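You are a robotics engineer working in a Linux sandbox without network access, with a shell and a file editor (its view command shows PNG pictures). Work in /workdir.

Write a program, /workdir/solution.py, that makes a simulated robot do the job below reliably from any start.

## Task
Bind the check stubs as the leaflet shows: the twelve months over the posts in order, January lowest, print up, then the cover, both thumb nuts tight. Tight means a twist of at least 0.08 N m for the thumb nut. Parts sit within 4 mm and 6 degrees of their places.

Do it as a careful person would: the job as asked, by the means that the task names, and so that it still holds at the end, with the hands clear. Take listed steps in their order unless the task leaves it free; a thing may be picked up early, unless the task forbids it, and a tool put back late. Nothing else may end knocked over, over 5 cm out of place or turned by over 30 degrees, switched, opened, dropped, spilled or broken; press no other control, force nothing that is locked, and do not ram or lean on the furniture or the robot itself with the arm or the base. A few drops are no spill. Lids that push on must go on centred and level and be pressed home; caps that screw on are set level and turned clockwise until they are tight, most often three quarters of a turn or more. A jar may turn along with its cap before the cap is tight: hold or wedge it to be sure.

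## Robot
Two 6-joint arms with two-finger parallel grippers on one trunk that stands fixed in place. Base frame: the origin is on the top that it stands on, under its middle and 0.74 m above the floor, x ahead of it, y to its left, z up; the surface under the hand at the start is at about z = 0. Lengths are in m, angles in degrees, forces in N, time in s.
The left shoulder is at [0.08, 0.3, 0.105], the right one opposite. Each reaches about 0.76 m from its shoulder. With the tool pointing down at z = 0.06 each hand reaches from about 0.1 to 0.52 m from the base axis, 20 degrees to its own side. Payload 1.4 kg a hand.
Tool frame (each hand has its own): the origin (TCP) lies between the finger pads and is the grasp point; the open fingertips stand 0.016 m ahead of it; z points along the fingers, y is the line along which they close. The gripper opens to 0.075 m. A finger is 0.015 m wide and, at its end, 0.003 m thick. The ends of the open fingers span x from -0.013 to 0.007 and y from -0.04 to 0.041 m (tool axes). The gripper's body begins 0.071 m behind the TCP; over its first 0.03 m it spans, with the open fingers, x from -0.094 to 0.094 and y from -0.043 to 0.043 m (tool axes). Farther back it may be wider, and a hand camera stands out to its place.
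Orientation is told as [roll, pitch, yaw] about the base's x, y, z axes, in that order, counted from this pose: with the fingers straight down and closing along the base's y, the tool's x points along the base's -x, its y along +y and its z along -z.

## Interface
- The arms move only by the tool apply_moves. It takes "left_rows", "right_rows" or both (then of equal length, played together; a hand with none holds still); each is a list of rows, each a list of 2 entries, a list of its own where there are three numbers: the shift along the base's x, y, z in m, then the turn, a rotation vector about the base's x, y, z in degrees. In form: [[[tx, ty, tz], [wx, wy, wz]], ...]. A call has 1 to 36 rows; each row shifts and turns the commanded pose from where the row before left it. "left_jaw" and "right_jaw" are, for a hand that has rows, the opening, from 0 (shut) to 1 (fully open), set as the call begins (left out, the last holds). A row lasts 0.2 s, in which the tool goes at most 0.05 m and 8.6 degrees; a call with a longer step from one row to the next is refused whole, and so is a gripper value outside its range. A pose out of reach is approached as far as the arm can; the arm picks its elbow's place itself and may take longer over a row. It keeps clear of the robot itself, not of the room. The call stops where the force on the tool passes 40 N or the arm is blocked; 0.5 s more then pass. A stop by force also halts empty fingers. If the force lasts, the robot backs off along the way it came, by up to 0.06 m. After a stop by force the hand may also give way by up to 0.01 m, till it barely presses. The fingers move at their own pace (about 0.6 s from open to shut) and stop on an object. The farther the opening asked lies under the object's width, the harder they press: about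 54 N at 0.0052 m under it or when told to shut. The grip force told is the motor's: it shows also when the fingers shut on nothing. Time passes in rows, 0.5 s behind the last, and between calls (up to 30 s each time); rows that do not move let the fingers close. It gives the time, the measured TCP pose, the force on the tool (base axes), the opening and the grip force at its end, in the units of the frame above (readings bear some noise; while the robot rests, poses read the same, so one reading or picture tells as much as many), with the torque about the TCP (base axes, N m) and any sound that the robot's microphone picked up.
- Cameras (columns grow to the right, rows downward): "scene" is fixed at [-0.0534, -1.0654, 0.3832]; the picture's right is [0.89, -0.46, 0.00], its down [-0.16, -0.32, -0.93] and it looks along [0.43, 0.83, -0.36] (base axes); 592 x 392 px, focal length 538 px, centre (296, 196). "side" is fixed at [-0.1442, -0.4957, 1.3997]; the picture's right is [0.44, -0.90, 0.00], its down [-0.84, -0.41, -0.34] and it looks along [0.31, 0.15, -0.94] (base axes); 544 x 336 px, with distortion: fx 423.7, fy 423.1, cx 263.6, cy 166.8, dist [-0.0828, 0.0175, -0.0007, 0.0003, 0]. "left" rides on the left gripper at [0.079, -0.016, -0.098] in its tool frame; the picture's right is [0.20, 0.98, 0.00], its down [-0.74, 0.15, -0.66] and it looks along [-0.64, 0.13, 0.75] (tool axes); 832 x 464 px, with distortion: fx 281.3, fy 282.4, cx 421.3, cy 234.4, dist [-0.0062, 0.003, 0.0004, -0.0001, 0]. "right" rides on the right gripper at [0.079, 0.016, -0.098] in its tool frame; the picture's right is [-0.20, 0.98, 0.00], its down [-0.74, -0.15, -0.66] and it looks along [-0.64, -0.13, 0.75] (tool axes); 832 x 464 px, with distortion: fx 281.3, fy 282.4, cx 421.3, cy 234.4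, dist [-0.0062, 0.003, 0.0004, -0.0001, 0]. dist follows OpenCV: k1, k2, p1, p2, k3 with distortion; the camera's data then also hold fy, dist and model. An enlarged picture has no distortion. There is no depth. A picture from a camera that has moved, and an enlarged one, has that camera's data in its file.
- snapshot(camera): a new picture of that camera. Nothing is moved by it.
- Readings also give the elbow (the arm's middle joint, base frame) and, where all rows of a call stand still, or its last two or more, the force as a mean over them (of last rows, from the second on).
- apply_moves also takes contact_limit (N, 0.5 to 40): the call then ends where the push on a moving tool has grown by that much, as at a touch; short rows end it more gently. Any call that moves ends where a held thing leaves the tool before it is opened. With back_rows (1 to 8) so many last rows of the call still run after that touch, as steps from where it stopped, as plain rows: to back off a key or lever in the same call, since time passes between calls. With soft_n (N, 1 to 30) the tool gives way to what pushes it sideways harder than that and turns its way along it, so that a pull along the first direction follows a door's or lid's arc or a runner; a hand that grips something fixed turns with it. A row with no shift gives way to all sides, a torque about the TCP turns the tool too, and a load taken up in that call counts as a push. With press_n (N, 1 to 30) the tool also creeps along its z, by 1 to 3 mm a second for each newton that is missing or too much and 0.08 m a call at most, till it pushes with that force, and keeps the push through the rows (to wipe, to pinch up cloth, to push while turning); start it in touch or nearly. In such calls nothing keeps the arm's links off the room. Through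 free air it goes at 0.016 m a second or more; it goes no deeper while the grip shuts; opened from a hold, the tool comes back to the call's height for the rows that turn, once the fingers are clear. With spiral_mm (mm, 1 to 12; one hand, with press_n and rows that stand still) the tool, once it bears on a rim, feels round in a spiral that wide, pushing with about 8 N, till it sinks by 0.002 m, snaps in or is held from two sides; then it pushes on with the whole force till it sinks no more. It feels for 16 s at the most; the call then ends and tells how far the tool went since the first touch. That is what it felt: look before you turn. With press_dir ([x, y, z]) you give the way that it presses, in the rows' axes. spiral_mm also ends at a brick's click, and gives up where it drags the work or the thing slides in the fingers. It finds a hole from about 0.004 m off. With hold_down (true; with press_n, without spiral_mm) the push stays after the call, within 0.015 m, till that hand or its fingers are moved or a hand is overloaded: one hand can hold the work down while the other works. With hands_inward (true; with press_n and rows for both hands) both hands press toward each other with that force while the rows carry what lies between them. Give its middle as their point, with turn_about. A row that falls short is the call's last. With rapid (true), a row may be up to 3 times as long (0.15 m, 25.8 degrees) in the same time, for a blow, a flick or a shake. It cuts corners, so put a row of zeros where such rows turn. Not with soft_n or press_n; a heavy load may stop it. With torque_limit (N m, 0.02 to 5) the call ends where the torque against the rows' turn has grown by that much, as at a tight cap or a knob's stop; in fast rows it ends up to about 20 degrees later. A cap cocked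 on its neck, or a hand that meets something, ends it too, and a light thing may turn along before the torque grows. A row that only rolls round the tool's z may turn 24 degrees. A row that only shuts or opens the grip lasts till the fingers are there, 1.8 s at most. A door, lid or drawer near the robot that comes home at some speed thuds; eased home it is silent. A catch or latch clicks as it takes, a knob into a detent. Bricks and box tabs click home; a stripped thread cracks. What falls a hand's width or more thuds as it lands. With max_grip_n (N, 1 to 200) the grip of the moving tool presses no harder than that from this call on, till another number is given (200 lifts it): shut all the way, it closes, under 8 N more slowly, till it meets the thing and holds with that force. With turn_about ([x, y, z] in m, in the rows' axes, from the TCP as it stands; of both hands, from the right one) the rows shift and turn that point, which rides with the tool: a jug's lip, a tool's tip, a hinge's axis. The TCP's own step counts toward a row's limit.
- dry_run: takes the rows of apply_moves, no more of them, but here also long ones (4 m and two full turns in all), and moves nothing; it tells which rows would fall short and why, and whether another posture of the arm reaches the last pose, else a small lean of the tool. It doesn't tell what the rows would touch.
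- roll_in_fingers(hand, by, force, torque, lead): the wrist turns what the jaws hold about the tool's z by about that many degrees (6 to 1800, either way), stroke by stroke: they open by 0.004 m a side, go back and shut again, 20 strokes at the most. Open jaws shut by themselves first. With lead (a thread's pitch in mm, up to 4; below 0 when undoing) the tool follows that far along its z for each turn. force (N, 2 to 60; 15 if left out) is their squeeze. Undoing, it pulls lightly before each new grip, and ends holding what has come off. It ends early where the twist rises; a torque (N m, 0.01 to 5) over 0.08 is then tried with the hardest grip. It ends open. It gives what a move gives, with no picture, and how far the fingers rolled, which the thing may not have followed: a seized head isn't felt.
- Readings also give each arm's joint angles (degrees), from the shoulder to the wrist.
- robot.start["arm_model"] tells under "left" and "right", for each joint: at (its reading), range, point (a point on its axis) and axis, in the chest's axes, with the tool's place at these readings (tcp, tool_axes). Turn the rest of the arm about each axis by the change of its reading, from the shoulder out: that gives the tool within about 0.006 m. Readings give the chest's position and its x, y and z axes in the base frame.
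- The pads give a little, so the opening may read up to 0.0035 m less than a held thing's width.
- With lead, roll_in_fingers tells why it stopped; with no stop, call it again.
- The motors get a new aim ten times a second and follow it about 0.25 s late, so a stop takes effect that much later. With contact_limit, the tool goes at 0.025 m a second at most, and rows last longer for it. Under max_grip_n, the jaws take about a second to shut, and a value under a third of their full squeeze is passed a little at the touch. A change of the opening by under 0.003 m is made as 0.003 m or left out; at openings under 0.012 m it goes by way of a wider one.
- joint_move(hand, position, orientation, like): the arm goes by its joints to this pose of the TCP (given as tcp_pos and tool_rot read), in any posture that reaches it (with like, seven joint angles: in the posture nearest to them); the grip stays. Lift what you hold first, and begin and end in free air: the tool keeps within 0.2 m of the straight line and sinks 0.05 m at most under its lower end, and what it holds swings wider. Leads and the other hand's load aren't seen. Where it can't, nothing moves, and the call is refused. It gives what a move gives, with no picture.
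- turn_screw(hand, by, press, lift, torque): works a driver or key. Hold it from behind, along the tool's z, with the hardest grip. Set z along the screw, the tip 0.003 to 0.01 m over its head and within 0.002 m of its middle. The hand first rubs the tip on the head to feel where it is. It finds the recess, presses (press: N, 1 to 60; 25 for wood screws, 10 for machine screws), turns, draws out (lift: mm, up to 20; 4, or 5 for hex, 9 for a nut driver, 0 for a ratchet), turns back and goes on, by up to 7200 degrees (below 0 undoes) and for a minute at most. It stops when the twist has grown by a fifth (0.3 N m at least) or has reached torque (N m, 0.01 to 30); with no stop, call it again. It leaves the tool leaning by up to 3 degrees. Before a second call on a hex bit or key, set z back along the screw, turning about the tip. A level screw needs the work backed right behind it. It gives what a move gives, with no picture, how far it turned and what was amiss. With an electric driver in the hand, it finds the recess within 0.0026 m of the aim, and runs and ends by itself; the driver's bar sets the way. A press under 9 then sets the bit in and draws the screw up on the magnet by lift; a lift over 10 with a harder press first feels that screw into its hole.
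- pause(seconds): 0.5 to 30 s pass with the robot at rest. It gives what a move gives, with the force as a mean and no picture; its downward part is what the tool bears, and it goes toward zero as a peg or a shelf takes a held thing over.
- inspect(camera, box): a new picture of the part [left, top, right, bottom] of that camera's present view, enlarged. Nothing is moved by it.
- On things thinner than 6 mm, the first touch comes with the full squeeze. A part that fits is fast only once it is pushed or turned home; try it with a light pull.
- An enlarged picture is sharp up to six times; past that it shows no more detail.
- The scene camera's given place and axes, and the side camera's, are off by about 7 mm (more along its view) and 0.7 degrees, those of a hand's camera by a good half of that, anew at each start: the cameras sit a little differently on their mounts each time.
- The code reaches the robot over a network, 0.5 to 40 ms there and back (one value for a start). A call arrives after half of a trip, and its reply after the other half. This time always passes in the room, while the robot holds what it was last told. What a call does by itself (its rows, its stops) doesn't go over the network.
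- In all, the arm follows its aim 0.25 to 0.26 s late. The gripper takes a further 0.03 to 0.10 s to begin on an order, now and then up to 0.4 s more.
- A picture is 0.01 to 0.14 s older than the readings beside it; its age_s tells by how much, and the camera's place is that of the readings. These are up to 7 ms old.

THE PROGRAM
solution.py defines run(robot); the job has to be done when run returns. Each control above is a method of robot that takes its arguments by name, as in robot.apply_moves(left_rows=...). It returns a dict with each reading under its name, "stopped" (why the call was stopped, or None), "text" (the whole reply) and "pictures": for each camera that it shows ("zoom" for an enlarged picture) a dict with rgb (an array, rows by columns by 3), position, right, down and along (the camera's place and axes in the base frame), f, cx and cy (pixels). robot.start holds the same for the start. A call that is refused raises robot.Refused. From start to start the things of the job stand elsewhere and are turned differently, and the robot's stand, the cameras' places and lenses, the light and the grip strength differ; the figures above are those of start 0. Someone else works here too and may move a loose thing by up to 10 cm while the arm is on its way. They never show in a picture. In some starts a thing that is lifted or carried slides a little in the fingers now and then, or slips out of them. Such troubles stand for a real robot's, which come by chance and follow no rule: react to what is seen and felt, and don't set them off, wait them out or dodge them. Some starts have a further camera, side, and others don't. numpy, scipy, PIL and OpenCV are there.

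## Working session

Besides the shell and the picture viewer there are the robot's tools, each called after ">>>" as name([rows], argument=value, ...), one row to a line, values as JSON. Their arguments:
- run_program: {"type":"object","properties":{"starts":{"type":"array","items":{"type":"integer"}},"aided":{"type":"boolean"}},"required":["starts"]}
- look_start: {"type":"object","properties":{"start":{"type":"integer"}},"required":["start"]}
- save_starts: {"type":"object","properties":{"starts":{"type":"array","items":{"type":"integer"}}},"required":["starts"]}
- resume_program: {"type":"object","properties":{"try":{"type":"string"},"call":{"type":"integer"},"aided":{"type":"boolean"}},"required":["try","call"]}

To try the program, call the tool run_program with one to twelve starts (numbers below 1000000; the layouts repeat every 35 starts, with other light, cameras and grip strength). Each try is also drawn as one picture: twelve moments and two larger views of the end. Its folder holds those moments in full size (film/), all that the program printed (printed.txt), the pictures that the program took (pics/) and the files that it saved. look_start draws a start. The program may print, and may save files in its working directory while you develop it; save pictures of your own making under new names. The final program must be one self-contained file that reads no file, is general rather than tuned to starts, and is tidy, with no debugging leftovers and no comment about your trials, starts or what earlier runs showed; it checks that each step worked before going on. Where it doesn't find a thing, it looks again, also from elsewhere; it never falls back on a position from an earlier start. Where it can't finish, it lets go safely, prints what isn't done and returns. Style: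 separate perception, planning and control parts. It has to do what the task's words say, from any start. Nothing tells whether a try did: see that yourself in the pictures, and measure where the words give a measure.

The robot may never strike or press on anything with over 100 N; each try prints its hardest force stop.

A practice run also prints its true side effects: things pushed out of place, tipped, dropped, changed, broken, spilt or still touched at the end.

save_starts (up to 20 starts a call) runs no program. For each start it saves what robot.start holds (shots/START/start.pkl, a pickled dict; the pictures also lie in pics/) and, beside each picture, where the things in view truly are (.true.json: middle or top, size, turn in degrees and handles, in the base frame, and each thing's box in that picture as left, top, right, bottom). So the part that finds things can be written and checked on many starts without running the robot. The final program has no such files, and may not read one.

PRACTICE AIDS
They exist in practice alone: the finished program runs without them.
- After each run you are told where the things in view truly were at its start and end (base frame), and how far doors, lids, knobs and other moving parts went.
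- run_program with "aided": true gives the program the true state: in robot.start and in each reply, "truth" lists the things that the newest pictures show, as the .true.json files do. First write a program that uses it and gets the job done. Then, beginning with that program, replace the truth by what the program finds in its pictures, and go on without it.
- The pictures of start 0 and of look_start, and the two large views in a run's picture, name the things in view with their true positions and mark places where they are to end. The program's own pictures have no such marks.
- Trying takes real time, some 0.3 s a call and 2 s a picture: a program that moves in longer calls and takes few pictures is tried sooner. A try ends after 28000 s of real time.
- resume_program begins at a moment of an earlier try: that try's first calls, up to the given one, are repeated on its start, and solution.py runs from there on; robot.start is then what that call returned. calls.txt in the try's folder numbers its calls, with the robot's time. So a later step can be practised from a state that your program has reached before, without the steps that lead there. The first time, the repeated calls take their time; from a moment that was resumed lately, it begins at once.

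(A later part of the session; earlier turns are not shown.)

```bash
cd /workdir && ls && wc -l src/*.py && cat src/00_head.py src/05_parts.py src/60_arm.py
```

```text
bak
build.py
dev
pics
runs
shots
solution.py
src
start0
    15 src/00_head.py
    46 src/05_parts.py
    95 src/10_geometry.py
    90 src/20_kinematics.py
    68 src/22_model.py
    87 src/30_view.py
   177 src/32_edges.py
    73 src/33_plan_view.py
    64 src/34_leaves.py
    35 src/35_file.py
   115 src/35_nuts.py
    54 src/36_print.py
    48 src/37_table.py
    55 src/38_fingers.py
   118 src/40_belief.py
   272 src/42_scene.py
   164 src/50_space.py
    68 src/52_obstacles.py
    44 src/54_viewpoints.py
   173 src/56_plans.py
    33 src/57_leaf_plans.py
    59 src/58_nut_plans.py
    99 src/60_arm.py
   196 src/62_worker.py
    32 src/63_courier.py
   103 src/64_binder.py
   164 src/66_fastener.py
    88 src/80_job.py
  2635 total
import collections
import contextlib
import copy
import functools
import itertools
import math
from dataclasses import dataclass, field

import cv2
import numpy as np
from scipy import ndimage
from scipy.spatial.transform import Rotation

MM = 0.001
DEG = math.pi / 180
# ================================================================ the parts

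MONTHS = ("JANUARY", "FEBRUARY", "MARCH", "APRIL", "MAY", "JUNE", "JULY", "AUGUST",
          "SEPTEMBER", "OCTOBER", "NOVEMBER", "DECEMBER")
COVER, FILE = "COVER", "FILE"
LEAVES = MONTHS + (COVER,)
NUTS = ("FIRST NUT", "SECOND NUT")
TIPS = {"FIRST NUT": "FIRST TIP", "SECOND NUT": "SECOND TIP"}

# Each part has its frame in the middle of its top face; x runs along the print.
PAD_SIZE = np.array([105.0, 52.0, 10.0]) * MM
COVER_SIZE = np.array([109.0, 54.0, 8.0]) * MM
BASE_SIZE = np.array([130.0, 75.0, 12.0]) * MM
NUT_SIZE = np.array([19.2, 19.2, 13.0]) * MM
NUT_TEETH, TOOTH_DEPTH, BORE_RADIUS = 24, 0.6 * MM, 2.9 * MM
HOLES = np.array([[-35.0, 14.0, 0.0], [35.0, 14.0, 0.0]]) * MM
HOLE_RADIUS = 3.8 * MM
LABEL_SIZE, LABEL_MIDDLE = (70 * MM, 22 * MM), (0.0, -11 * MM, 0.0)
POST_HEIGHT, POST_RADIUS = 137 * MM, 2.9 * MM
THREAD_LENGTH, THREAD_RADIUS, TIP_RADIUS = 10.2 * MM, 2.5 * MM, 1.55 * MM
# How high a nut stands over the cover where its thread begins and where it ends, and the turns between.
NUT_ON, NUT_HOME, NUT_TURNS = 7 * MM, 2 * MM, 6
DASHES, DASH_SIZE = np.array([[-46.5, -25.0, 0.0], [46.5, -25.0, 0.0]]) * MM, (12 * MM, 2 * MM)
MAT_SIZE = np.array([287.0, 680.0, 6.0]) * MM
MAT_TOP = MAT_SIZE[2]
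LEAFLET_WIDTH, LEAFLET_HEIGHT, LEAFLET_LEAN = 0.42, 0.32, 28 * DEG
CLOTH_HEIGHT = 80 * MM


def size_of(name):
    if name in NUTS:
        return NUT_SIZE
    return {COVER: COVER_SIZE, FILE: BASE_SIZE}.get(name, PAD_SIZE)


def bounds_of(name):
    """Two opposite corners of the box round a part, in its frame."""
    return size_of(name) * [-0.5, -0.5, -1.0], size_of(name) * [0.5, 0.5, 0.0]


def corners_of(name, frame):
    return carry(frame, box_corners(*bounds_of(name)))


def stack_height(names):
    return sum(size_of(name)[2] for name in names)
# ================================================================ control

ROW_SHIFT, ROW_TURN, ROWS_PER_CALL = 40 * MM, 7.5 * DEG, 36
STILL = [[0.0, 0.0, 0.0], [0.0, 0.0, 0.0]]
DOWN = [0.0, 0.0, -1.0]


class Setback(Exception):
    """A step has not worked out."""


def rows_between(poses):
    shifts = np.diff(poses[:, :3, 3], axis=0)
    spins = rotation_vector(poses[1:, :3, :3] @ np.swapaxes(poses[:-1, :3, :3], 1, 2))
    return np.stack([shifts, spins / DEG], 1)


class Arm:
    """Moves one arm. Paths are arrays of joint readings; poses are true poses, as far as they are known."""

    def __init__(self, robot, hand, belief):
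        self.robot, self.hand, self.belief = robot, hand, belief
        self.model = belief.models[hand]
        self.note(robot.start)

    def note(self, reply, passed=()):
        self.q = self.model.linkage.joints(read_pose(reply, self.hand))
        self.reply, self.opening = reply, reply[self.hand + "_width"]
        self.belief.moved(self.hand, [*passed, self.q])

    @property
    def tool(self):
        return self.model.forward(self.q)

    @property
    def camera(self):
        return self.tool @ self.model.mount

    def send(self, rows, **options):
        try:
            return self.robot.apply_moves(**{self.hand + "_rows": rows}, **options)
        except self.robot.Refused as refusal:
            raise Setback(f"a move was refused: {refusal}") from refusal

    def paced(self, path, pace):
        """The path cut into rows, with a gentle beginning and end."""
        fine = np.vstack([np.linspace(a, b, 12, endpoint=False) for a, b in zip(path, path[1:])] + [path[-1]])
        sizes = np.linalg.norm(rows_between(self.model.linkage.forward(fine)), axis=2) / [ROW_SHIFT, ROW_TURN / DEG]
        marks = np.r_[0, np.cumsum(np.maximum(sizes.max(1), np.abs(np.diff(fine, axis=0)).max(1) / (10 * DEG)))]
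        for count in itertools.count(1):
            speeds = np.minimum(1, 0.4 * np.minimum(np.arange(count), np.arange(count)[::-1]) + 0.3)
            if pace * speeds.sum() >= marks[-1]:
                break
        wanted = np.r_[0, np.cumsum(speeds)] / speeds.sum() * marks[-1]
        return np.column_stack([np.interp(wanted, marks, joint) for joint in fine.T])

    def follow(self, path, pace=1.0, **limits):
        """Goes from where the arm is through the postures of the path; tells whether nothing stopped it."""
        if np.isnan(path).any():
            return False
        path = self.paced(np.array([self.q, *path]), pace)
        rows = rows_between(self.model.linkage.forward(path)).tolist()
        for first in range(0, len(rows), ROWS_PER_CALL):
            reply = self.send(rows[first:first + ROWS_PER_CALL], **limits)
            cut_short = reply["stopped"] or "out of reach" in reply["text"]
            self.note(reply, () if cut_short else path[first + 1:first + ROWS_PER_CALL][:-3])
            if cut_short:
                return False
        return True

    def line(self, goal, pace=0.5, **limits):
        """Takes the tool straight to a pose."""
        return self.follow(self.model.joints(between(self.tool, goal))[1:], pace, **limits)

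    def swing(self, axis, angle, **limits):
        """Turns the tool clockwise about the z axis of a frame."""
        turned = np.array([flat_pose(0, 0, 0, -share * angle) for share in np.linspace(0, 1, 25)[1:]])
        return self.follow(self.model.joints(axis @ turned @ inverse(axis) @ self.tool), **limits)

    def press(self, force, **options):
        """Lets the tool sink until it bears down with that force."""
        self.note(self.send([STILL] * 10, press_n=force, press_dir=DOWN, **options))

    def miss(self, goal):
        """How far the tool is from a pose; a turn counts by what it does at a leaf's holes."""
        step = difference(self.tool, goal)
        return norm(step[:3]) + norm(step[3:]) * 35 * MM

    def settle(self, goal, tolerance=0.8 * MM, attempts=5):
        """Corrects for friction and sag until the tool is at the pose."""
        for _ in range(attempts):
            if self.miss(goal) < tolerance:
                return True
            self.line(goal)
        return self.miss(goal) < tolerance

    def set_jaws(self, opening, force=200):
        jaw = {self.hand + "_jaw": float(np.clip(opening / FULL_OPENING, 0, 1))}
        self.note(self.send([STILL], max_grip_n=force, **jaw))
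```

```bash
cd /workdir && cat src/62_worker.py src/63_courier.py
```

```text
class Worker:
    """The skills that all steps share: looking, searching, travelling, taking up and setting down.

    One arm works at a time, while the other is parked.
    """
    LIFTED = (0, 15, 55, 80, 0, 0)
    CONTACT = 14.0
    SQUEEZE = 20.0
    CLOSE_UP = 50 * MM

    def __init__(self, robot):
        self.robot = robot
        self.belief = Belief({hand: ArmModel(robot.start, hand) for hand in HANDS})
        self.scene = Scene(self.belief)
        self.arms = {hand: Arm(robot, hand, self.belief) for hand in HANDS}
        self.viewpoints = {hand: Viewpoints(self.arms[hand].model, robot.start["pictures"][hand]) for hand in HANDS}
        self.arm = self.arms[HANDS[0]]

    # ---- travelling

    def router(self, hand=None):
        arm = self.arms[hand] if hand else self.arm
        return router_for(self.scene, arm.hand, arm.opening)

    def use(self, hand):
        if hand != self.arm.hand:
            self.park()
            self.arm = self.arms[hand]
        return self.arm

    def park(self):
        self.travel(posture(self.arm.hand, PARKED))

    def travel(self, goal):
        """Takes the working arm to a posture, round all that is in the way."""
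        route = self.router().route(self.arm.q, goal) if self.arm.model.linkage.margin(goal) > 0 else None
        if route is None:
            raise Setback("no way found for the arm")
        arrived = self.arm.follow(route)
        self.check_hold()
        if not arrived:
            raise Setback("the arm was stopped on its way")

    def ease_to(self, tool):
        """Goes straight towards a pose until the tool meets something; tells whether it got there."""
        arrived = self.arm.line(tool, contact_limit=self.CONTACT)
        self.check_hold()
        return arrived

    # ---- looking

    def picture(self, point=None, width=0.0):
        """A picture of the working hand's camera; with a point, enlarged to show that width around it."""
        arm, lens = self.arm, self.viewpoints[self.arm.hand].lens
        if point is None:
            picture = self.robot.snapshot(camera=arm.hand)["pictures"][arm.hand]
        else:
            local, size = carry(inverse(arm.camera), point), np.array([lens.width, lens.height])
            half = size / 2 * np.clip(width / local[2] * lens.focal[1] / lens.height, 1 / 6, 1)
            middle = np.clip(lens.project(local), half, size - half)
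            box = np.round(np.r_[middle - half, middle + half]).astype(int).tolist()
            picture = self.robot.inspect(camera=arm.hand, box=box)["pictures"]["zoom"]
        view = View(picture)
        hide_gripper(view, inverse(arm.model.mount), arm.opening)
        return Look(arm.hand, arm.q, view)

    def close_up(self, frame):
        return self.picture(nut_middle(frame), self.CLOSE_UP)

    def look(self, discover=False, strict=True):
        """Takes a picture and takes in all that it shows; gives it with the names of the things seen."""
        look, held = self.picture(), self.scene.held
        if held:
            if not self.scene.track_held(self.close_up(self.held_pose()) if held.name in NUTS else look) and strict:
                raise Setback(f"cannot see how {held.name} lies in the fingers")
            look.view.hide(corners_of(held.name, held.frame))
        seen = self.scene.observe(look, self.scene.discover(look) if discover else ())
        trace("saw", *sorted(name[:3] for name in seen))
        return look, seen

    def free_hands(self):
        """The hands that may go looking, the working one first: it alone while it holds something."""
        return [self.arm.hand] + [hand for hand in HANDS if hand != self.arm.hand and not self.scene.held]

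    def visit(self, hand, goal):
        """Goes to a viewpoint; tells whether there was a way."""
        self.use(hand)
        if self.router().route(self.arm.q, goal) is None:
            return False
        self.travel(goal)
        return True

    def sweep(self, count):
        """Goes with either hand in turn through postures that show the table, and pauses at each."""
        for hand in self.free_hands():
            for goal in list(self.viewpoints[hand].sweep(self.router(hand), count)):
                if self.visit(hand, goal):
                    yield

    def look_around(self, point, radius, count):
        """Goes to so many different postures that show a point from nearby, and pauses at each."""
        tried = []
        for _ in range(count):
            options = {hand: self.viewpoints[hand].close_to(self.router(hand), point, radius, tried) for hand in self.free_hands()}
            hand = max(options, key=lambda hand: options[hand][1] * (1.5 if hand == self.arm.hand else 1))
            model, goal = self.arms[hand].model, options[hand][0]
            tried.append((model.forward(goal) @ model.mount)[:3, 3])
            if self.visit(hand, goal):
                yield

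    def look_back(self, name, count):
        """Goes to postures that show the surroundings of the place where a thing was last seen."""
        if name in self.scene.last_seen:
            yield from self.look_around(np.r_[self.scene.last_seen[name][:2, 3], MAT_TOP + 10 * MM], 0.1, count)

    def survey(self):
        for hand, arm in self.arms.items():
            arm.follow([posture(hand, self.LIFTED), posture(hand, PARKED)])
        for count in (5, 9):
            looks = [self.picture() for _ in self.sweep(count)]
            if self.scene.take_stock(looks) and FILE in self.scene.things:
                return looks
        raise Setback("the file was not found")

    def search_file(self):
        looks = []
        for _ in itertools.chain(self.look_back(FILE, 4), self.sweep(5)):
            looks.append(self.look(strict=False)[0])
            if len(looks) > 1 and self.scene.find_file(looks[-6:]):
                return
        raise Setback("the file was not found")

    # ---- handling

    def tool_for(self, frame):
        """The tool's pose that brings the held part to a pose."""
        return frame @ inverse(self.arm.model.mount @ self.scene.held.frame)

    def held_pose(self):
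        return self.arm.camera @ self.scene.held.frame

    def check_hold(self):
        held = self.scene.held
        if held and abs(self.arm.opening - size_of(held.name)[1] + 1 * MM) > 5 * MM:
            self.scene.lose(held.name, self.held_pose())
            self.scene.held = None
            raise Setback(f"{held.name} is not in the fingers")

    def pick(self, name, grip, confirm):
        """Takes a part up. `confirm` looks for it, more widely if told so, and raises a setback if it has moved."""
        def above(height):
            return raised(height) @ self.scene.things[name] @ grip.tool

        arm = self.use(grip.hand)
        arm.set_jaws(grip.opening)
        self.travel(arm.model.joints(above(APPROACH)))
        confirm(name, True)
        start = arm.tool
        try:
            self.ease_to(above(size_of(name)[2] + 4 * MM))
            confirm(name)
            arm.settle(above(size_of(name)[2] + 3 * MM), 1.2 * MM, 2)
            if not self.ease_to(above(0)) or not arm.settle(above(0), 1.0 * MM, 4) and arm.miss(above(0)) > 3 * MM:
                raise Setback(f"the fingers did not get down beside {name}")
            self.close_on(name)
        finally:
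            arm.line(raised(start[2, 3] - arm.tool[2, 3]) @ arm.tool)
        self.check_hold()

    def close_on(self, name):
        opening = self.arm.opening
        self.arm.set_jaws(0, self.SQUEEZE)
        self.scene.held = Held(name, inverse(self.arm.camera) @ self.scene.things[name])
        try:
            self.check_hold()
        except Setback:
            self.arm.set_jaws(opening)
            raise
        self.belief.forget(name)

    def let_go(self, room):
        """Opens the fingers by that much on either side; gives the part's name and where it was let go."""
        name, frame = self.scene.held.name, self.held_pose()
        self.scene.held = None
        self.arm.set_jaws(size_of(name)[1] + 2 * room)
        return name, frame

    def set_down(self, spot, rest):
        """Lets the held part go at a pose, from which it comes to lie at `rest`."""
        self.travel(self.arm.model.joints(self.tool_for(raised(APPROACH) @ spot)))
        self.look(strict=False)
        self.arm.line(self.tool_for(raised(12 * MM) @ spot))
        self.ease_to(self.tool_for(raised(0.5 * MM) @ spot))
        name, frame = self.let_go(4 * MM)
        self.belief.place(name, pose(np.r_[frame[:2, 3] - spot[:2, 3], 0.0]) @ rest, Scene.SET_DOWN)
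        self.arm.line(raised(APPROACH) @ self.arm.tool)
class Courier:
    """Brings parts to the file. For each kind of part there is one that adds `search`, `confirm` and `deliver`."""

    def __init__(self, worker, planner):
        self.worker, self.scene, self.planner = worker, worker.scene, planner

    def carry_out(self, name, move):
        trace("MOVE", name, move.cost, move.grip.hand, move.grip.tool[:3, 2], move.grip.tool[:3, 3] / MM, move.grip.opening, move.spot is not None and move.spot[:3, 3])
        self.planner.failed.append((move.grip.hand, self.scene.things[name] @ move.grip.tool))
        self.worker.pick(name, move.grip, self.confirm)
        self.worker.look()
        if move.spot is None:
            self.deliver(name)
        else:
            self.worker.set_down(move.spot, self.planner.rest(name, move.spot))
        self.planner.failed.pop()

    def put_aside(self, name):
        """Sets the held part down on a free spot."""
        spot = self.planner.way_out(self.worker.arm.hand, name, self.worker.tool_for(np.eye(4)))
        if spot is None:
            raise Setback(f"no place found to set {name} down")
        self.worker.set_down(spot, self.planner.rest(name, spot))

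    def sight_file(self):
        """Looks for the file or its top leaf, a little farther off if need be; the file counts as lost if neither is seen."""
        for times in (8, 0):
            if self.worker.look()[1] & set(self.scene.filed()):
                return
            self.scene.jostle(times)
        self.scene.lose_file()
        raise Setback("the file is not where it was")
```

```bash
cd /workdir && cat src/64_binder.py src/66_fastener.py src/80_job.py
```

```text
class Binder(Courier):
    """Puts the leaves over the posts."""
    STANDOFFS = (-42 * MM, -30 * MM, 72 * MM, 0.0)

    def __init__(self, worker):
        super().__init__(worker, LeafPlanner(worker.scene))

    def search(self, name):
        """Looks for a leaf on the table and, as it may have dropped over the posts, on the stack."""
        for _ in itertools.chain(self.worker.look_back(name, 2), self.worker.sweep(9)):
            look = self.worker.picture()
            if self.seated(look, name):
                return
            if name in self.scene.observe(look, self.scene.discover(look)):
                return
        raise Setback(f"{name} was not found")

    def confirm(self, name, widely=False):
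        """Makes sure that a leaf lies where it is thought to, and that its print names no other."""
        was = self.scene.things[name]
        look, seen = self.worker.look(widely)
        if name not in seen or read_leaf(look.view, self.scene.belief.expect(look.hand, look.q, name)[0]) not in (name, None):
            self.scene.lose(name, was)
            raise Setback(f"{name} is not where it was")
        step = difference(was, self.scene.things[name])
        if norm(step[:3]) > 8 * MM or norm(step[3:]) > 5 * DEG:
            raise Setback(f"{name} has moved")

    def way_down(self, name):
        """With the leaf as it now lies in the fingers: its lean over the posts and the lowest height to go to."""
        grip = self.worker.tool_for(np.eye(4))
        (cost,), (lean,), (lowest,) = self.planner.threading(self.worker.arm.hand, name, grip[None])
        if np.isinf(cost):
            raise Setback(f"{name} cannot be brought over the posts as it is held")
        return lean, lowest

    def deliver(self, name):
        worker, arm = self.worker, self.worker.arm
        self.sight_posts(name)
        for _ in range(3):
            if self.enter(name):
                break
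        else:
            raise Setback(f"{name} did not go over the posts")
        entry = arm.tool
        try:
            worker.ease_to(worker.tool_for(self.planner.over_posts(name, self.lowest)))
            trace("released at", (inverse(self.scene.seat(name)) @ worker.held_pose())[:3, 3] / MM)
            worker.let_go(LeafPlanner.SIDE_ROOMS[0])
        finally:
            self.scene.jostle()
            arm.line(entry)
        look = worker.picture()
        arm.line(raised(HOVER + ENTRY) @ entry)
        self.check_seat(name, look)

    def sight_posts(self, name):
        """Holds the leaf beside the posts, where the camera sees both of them."""
        worker, lean = self.worker, self.way_down(name)[0]
        tools = np.array([worker.tool_for(self.planner.over_posts(name, HOVER + 4 * MM) @ pose(Y * aside) @ lean)
                          for aside in self.STANDOFFS] + [worker.tool_for(self.planner.over_posts(name, HOVER) @ lean)])
        worker.travel(worker.arm.model.joints(tools[np.isfinite(worker.router().strain(tools, 3 * MM)).argmax()]))
        self.sight_file()

    def enter(self, name):
        """Brings the leaf's holes over the posts' tips and a little way down; tells whether both went in."""
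        def tool_at(height):
            return worker.tool_for(self.planner.over_posts(name, height) @ lean)

        worker, arm, lean = self.worker, self.worker.arm, self.way_down(name)[0]
        arm.line(tool_at(HOVER))
        arm.settle(tool_at(HOVER), 1.5 * MM, 2)
        worker.look()
        lean, self.lowest = self.way_down(name)
        arm.line(tool_at(3 * MM))
        arm.settle(tool_at(3 * MM), 0.8 * MM, 4)
        trace("over the tips", difference(self.planner.over_posts(name, 3 * MM) @ lean, worker.held_pose()) / MMDEG)
        worker.ease_to(tool_at(-ENTRY))
        self.scene.track_held(worker.picture())
        holes = carry(inverse(self.scene.things[FILE]) @ worker.held_pose(), HOLES - Z * size_of(name)[2])
        trace("holes", (holes - HOLES - Z * POST_HEIGHT) / MM)
        if holes[:, 2].max() < POST_HEIGHT - 4 * MM:
            return True
        self.scene.jostle(2)
        arm.line(raised(POST_HEIGHT + HOVER - holes[:, 2].min()) @ arm.tool)
        return False

    def seated(self, look, name):
        """Whether a picture shows the leaf lying on the stack; if so, it counts as bound."""
        fit = self.scene.find_on_posts(look, name)
        miss = fit and difference(self.scene.seat(name), self.scene.camera(look) @ fit.frame)
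        if not fit or norm(miss[:3]) > 4 * MM or norm(miss[3:]) > 4 * DEG:
            return False
        self.scene.put_on_stack(look, name, fit)
        return True

    def check_seat(self, name, first):
        """Makes sure that the leaf has gone down onto the stack."""
        seat = self.scene.seat(name)
        later = (self.worker.picture() for _ in self.worker.look_around(seat[:3, 3], 65 * MM, 3))
        if not any(self.seated(look, name) for look in itertools.chain([first], later)):
            self.scene.lose(name, seat)
            raise Setback(f"{name} is not seen on the stack")
class Fastener(Courier):
    """Sets the nuts on the posts and screws them tight."""
    ROOM = 6 * MM
    TURNING_GRIP, TWIST = 45.0, 0.16
    UNSIGHTED = np.r_[np.full(3, 1.2 * MM), np.full(3, 0.05 * DEG)]
    TURNED = np.r_[np.full(3, 0.6 * MM), 0.5 * DEG, 0.5 * DEG, 0.0]

    def __init__(self, worker):
        super().__init__(worker, NutPlanner(worker.scene))

    # ---- finding

    def examine(self, looks):
        """Looks closely at the brassy spots in these pictures until no nut is missing."""
        for spot in self.scene.nut_spots(looks):
            missing = [name for name in NUTS if name not in self.scene.things]
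            if not missing:
                return
            for _ in self.worker.look_around(spot, 25 * MM, 3):
                self.worker.look(discover=True)
                if self.scene.discover_nut(self.worker.picture(spot, Worker.CLOSE_UP), missing[0], spot):
                    break

    def search(self, name):
        for postures in (self.worker.look_back(name, 3), self.worker.sweep(7)):
            looks = [self.worker.look(discover=True)[0] for _ in postures]
            if looks:
                self.examine(looks)
            if name in self.scene.things:
                return
        raise Setback(f"{name} was not found")

    def confirm(self, name, widely=False):
        """Makes sure that a nut lies where it is thought to."""
        if widely:
            self.worker.look(discover=True)
        was = self.scene.things[name]
        self.scene.belief.loosen([name], self.TURNED)
        look = self.worker.close_up(was)
        if self.scene.follow(look, name):
            return
        if not self.scene.discover_nut(look, name, nut_middle(was)):
            self.scene.lose(name)
        raise Setback(f"{name} is not where it was")

    # ---- setting a nut on its post

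    def stroke_as_held(self, name):
        (stroke,) = self.planner.strokes(self.worker.arm.hand, name, self.worker.tool_for(np.eye(4))[None])
        if np.isinf(stroke.cost):
            raise Setback(f"{name} cannot be set on its post as it is held")
        return stroke

    def deliver(self, name):
        worker, arm = self.worker, self.worker.arm
        for spiral in (3, 4, 5):
            stroke = self.stroke_as_held(name)
            spin = stroke.tool @ inverse(worker.tool_for(np.eye(4)))
            self.sight_tip(name, spin, min(stroke.angle, 90 * DEG))
            try:
                if self.sink(name, spin, spiral):
                    arm.swing(self.axis(worker.held_pose()), min(stroke.angle, 90 * DEG), press_n=2, press_dir=DOWN)
                    self.scene.put_on_post(*worker.let_go(self.ROOM))
                    return
            finally:
                self.scene.jostle(2)
                arm.line(raised(NutPlanner.OVERHEAD - NUT_ON) @ arm.tool)
        raise Setback(f"{name} did not go onto its post")

    def carrying(self, name, spin, height, angle=0.0):
        """The tool's pose that holds the nut that high over its seat, and turned by that angle."""
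        return self.worker.tool_for(self.scene.seat(name) @ flat_pose(0, 0, height, -angle) @ spin)

    def sight_tip(self, name, spin, angle):
        """Holds the nut over its post, and measures the post's tip from two sides."""
        worker, scene, tip = self.worker, self.scene, TIPS[name]
        scene.belief.forget(tip)
        for turned in (angle, 0.0):
            worker.travel(worker.arm.model.joints(self.carrying(name, spin, NutPlanner.OVERHEAD, turned)))
            self.sight_file()
            if tip not in scene.things:
                scene.belief.attach(tip, FILE, scene.tip_of_post(name), self.UNSIGHTED)
            look = worker.picture(scene.things[tip][:3, 3], 40 * MM)
            look.view.hide(corners_of(name, scene.held.frame))
            scene.follow(look, tip)

    def sink(self, name, spin, spiral):
        """Lowers the nut onto the tip and feels for its bore; tells whether it has sunk to the thread."""
        worker, arm = self.worker, self.worker.arm
        arm.line(self.carrying(name, spin, THREAD_LENGTH + 4 * MM))
        worker.look()
        arm.settle(self.carrying(name, spin, THREAD_LENGTH + 2 * MM), 0.7 * MM, 5)
        for seeking in ({}, {"spiral_mm": spiral}):
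            arm.press(5, **seeking)
            worker.check_hold()
            self.scene.jostle()
            worker.look()
            off = carry(inverse(self.scene.seat(name)) @ worker.held_pose(), -Z * NUT_SIZE[2]) + Z * NUT_SIZE[2]
            trace("pressed", seeking, off / MM, lean_of(worker.held_pose()) / DEG)
            if norm(off[:2]) > 5 * MM:
                return False
            if off[2] < (NUT_ON + THREAD_LENGTH) / 2:
                return True
        return False

    # ---- screwing

    def axis(self, frame):
        """An upright frame in a nut's top, turned as the file is."""
        return pose(frame[:3, 3], self.scene.things[FILE][:3, :3])

    def watch(self, name):
        """Measures a nut on its post anew; gives its height over the cover."""
        self.scene.jostle()
        self.sight_file()
        self.confirm(name)
        return self.scene.nut_gap(self.scene.things[name])

    def screw(self, name):
        """Turns a nut stroke by stroke until it is down and has twice in a row withstood the twist."""
        def first_pose(height=0.0):
            return raised(height) @ self.axis(self.scene.things[name]) @ stroke.tool

        stroke = self.planner.best_stroke(name)
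        if np.isinf(stroke.cost):
            raise Setback(f"no way found to turn {name}")
        trace("stroke", stroke.hand, stroke.tool[:3, 2], stroke.angle / DEG, stroke.cost)
        arm = self.worker.use(stroke.hand)
        arm.set_jaws(NUT_SIZE[0] + 2 * self.ROOM)
        self.worker.travel(arm.model.joints(first_pose(NutPlanner.OVERHEAD - NUT_ON)))
        self.watch(name)
        try:
            self.worker.ease_to(first_pose())
            withstood, unwatched = 0, 0.0
            for count in range(math.ceil((NUT_TURNS + 2) * 2 * math.pi / stroke.angle)):
                arm.settle(first_pose(), 1.2 * MM, 3)
                angle, stiff = self.turn(name, stroke.angle, pressing=count == 0)
                withstood, unwatched = stiff * (withstood + 1), unwatched + angle
                if withstood > 1 or unwatched > 1.9 * math.pi:
                    gap, unwatched = self.watch(name), 0.0
                    trace("screwing", count, angle / DEG, withstood, gap / MM, yaw_of(self.scene.things[COVER]) / DEG)
                    if withstood > 1 and gap < (NUT_ON + NUT_HOME) / 2:
                        return self.scene.tight.append(name)
                if withstood > 3:
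                    raise Setback(f"{name} is stuck on its thread")
            raise Setback(f"{name} has not come tight")
        finally:
            arm.line(raised(NutPlanner.OVERHEAD - NUT_HOME) @ arm.tool)

    def turn(self, name, angle, pressing):
        """One stroke, and back with open fingers; gives the angle turned and whether the twist ended it."""
        arm, axis = self.worker.arm, self.axis(self.scene.things[name])
        start = arm.tool
        arm.set_jaws(0, self.TURNING_GRIP)
        try:
            if abs(arm.opening - NUT_SIZE[0] + 1 * MM) > 3 * MM:
                raise Setback(f"the fingers have missed {name}")
            arm.swing(axis, angle, torque_limit=self.TWIST, **({"press_n": 2, "press_dir": DOWN} if pressing else {}))
            stiff = "torque" in (arm.reply["stopped"] or "")
        finally:
            arm.set_jaws(NUT_SIZE[0] + 2 * self.ROOM)
        turned = angle / 2 - wrap(yaw_of(arm.tool @ inverse(start)) + angle / 2)
        arm.swing(axis, -turned)
        return turned, stiff
class Job:
    """The steps of the leaflet in their order, each tried again after a setback."""
    SETBACKS, STEPS = 10, 30

    def __init__(self, robot):
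        self.worker = Worker(robot)
        self.scene = self.worker.scene
        self.binder, self.fastener = Binder(self.worker), Fastener(self.worker)

    def courier(self, name):
        return self.fastener if name in NUTS else self.binder

    def undone(self):
        return [name for name in LEAVES + NUTS if name not in self.scene.stack + self.scene.tight]

    def do(self):
        if self.scene.mat is None:
            self.take_stock()
        for name in self.undone():
            self.see_through(name)

    def take_stock(self):
        looks = self.worker.survey()
        with contextlib.suppress(Setback):
            self.fastener.examine(looks)

    def see_through(self, name):
        setbacks = []
        for _ in range(self.STEPS):
            trace("CHECKPOINT", self)
            try:
                self.step(name)
            except Setback as setback:
                trace("SETBACK", setback)
                setbacks.append(setback)
                if len(setbacks) == self.SETBACKS:
                    raise
            if name not in self.undone():
                return
        raise Setback(f"no headway is made with {name}")

    def step(self, name):
        """Does the next thing that brings a part nearer to its place."""
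        scene = self.scene
        if FILE not in scene.things:
            self.worker.search_file()
        elif scene.held:
            self.courier(scene.held.name).put_aside(scene.held.name)
        elif name not in scene.things:
            self.courier(name).search(name)
        elif name in scene.on_posts:
            self.fastener.screw(name)
        else:
            part, move = self.next_move(name)
            self.courier(part).carry_out(part, move)

    def next_move(self, name):
        """The part to move next, and how: one that would get walled in, the wanted one, or one that is in its way."""
        for part in self.scene.loose_parts():
            move = part != name and self.courier(part).planner.precaution(part)
            if move:
                return part, move
        move = self.courier(name).planner.plan(name)
        if move.grip:
            return name, move
        for part in self.courier(name).planner.hindrances(name):
            move = self.courier(part).planner.detour(part)
            if move.grip:
                return part, move
        self.scene.lose(name)
        raise Setback(f"no grip found for {name}")

    def stand_clear(self):
        """Lets go of what is held and parks the arm."""
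        for _ in range(3):
            with contextlib.suppress(Setback):
                if self.scene.held:
                    self.courier(self.scene.held.name).put_aside(self.scene.held.name)
                return self.worker.park()


def run(robot):
    job = Job(robot)
    try:
        job.do()
    except Setback as setback:
        print(f"Giving up, as {setback}. Not done: {', '.join(job.undone()).lower()}.")
    job.stand_clear()
```

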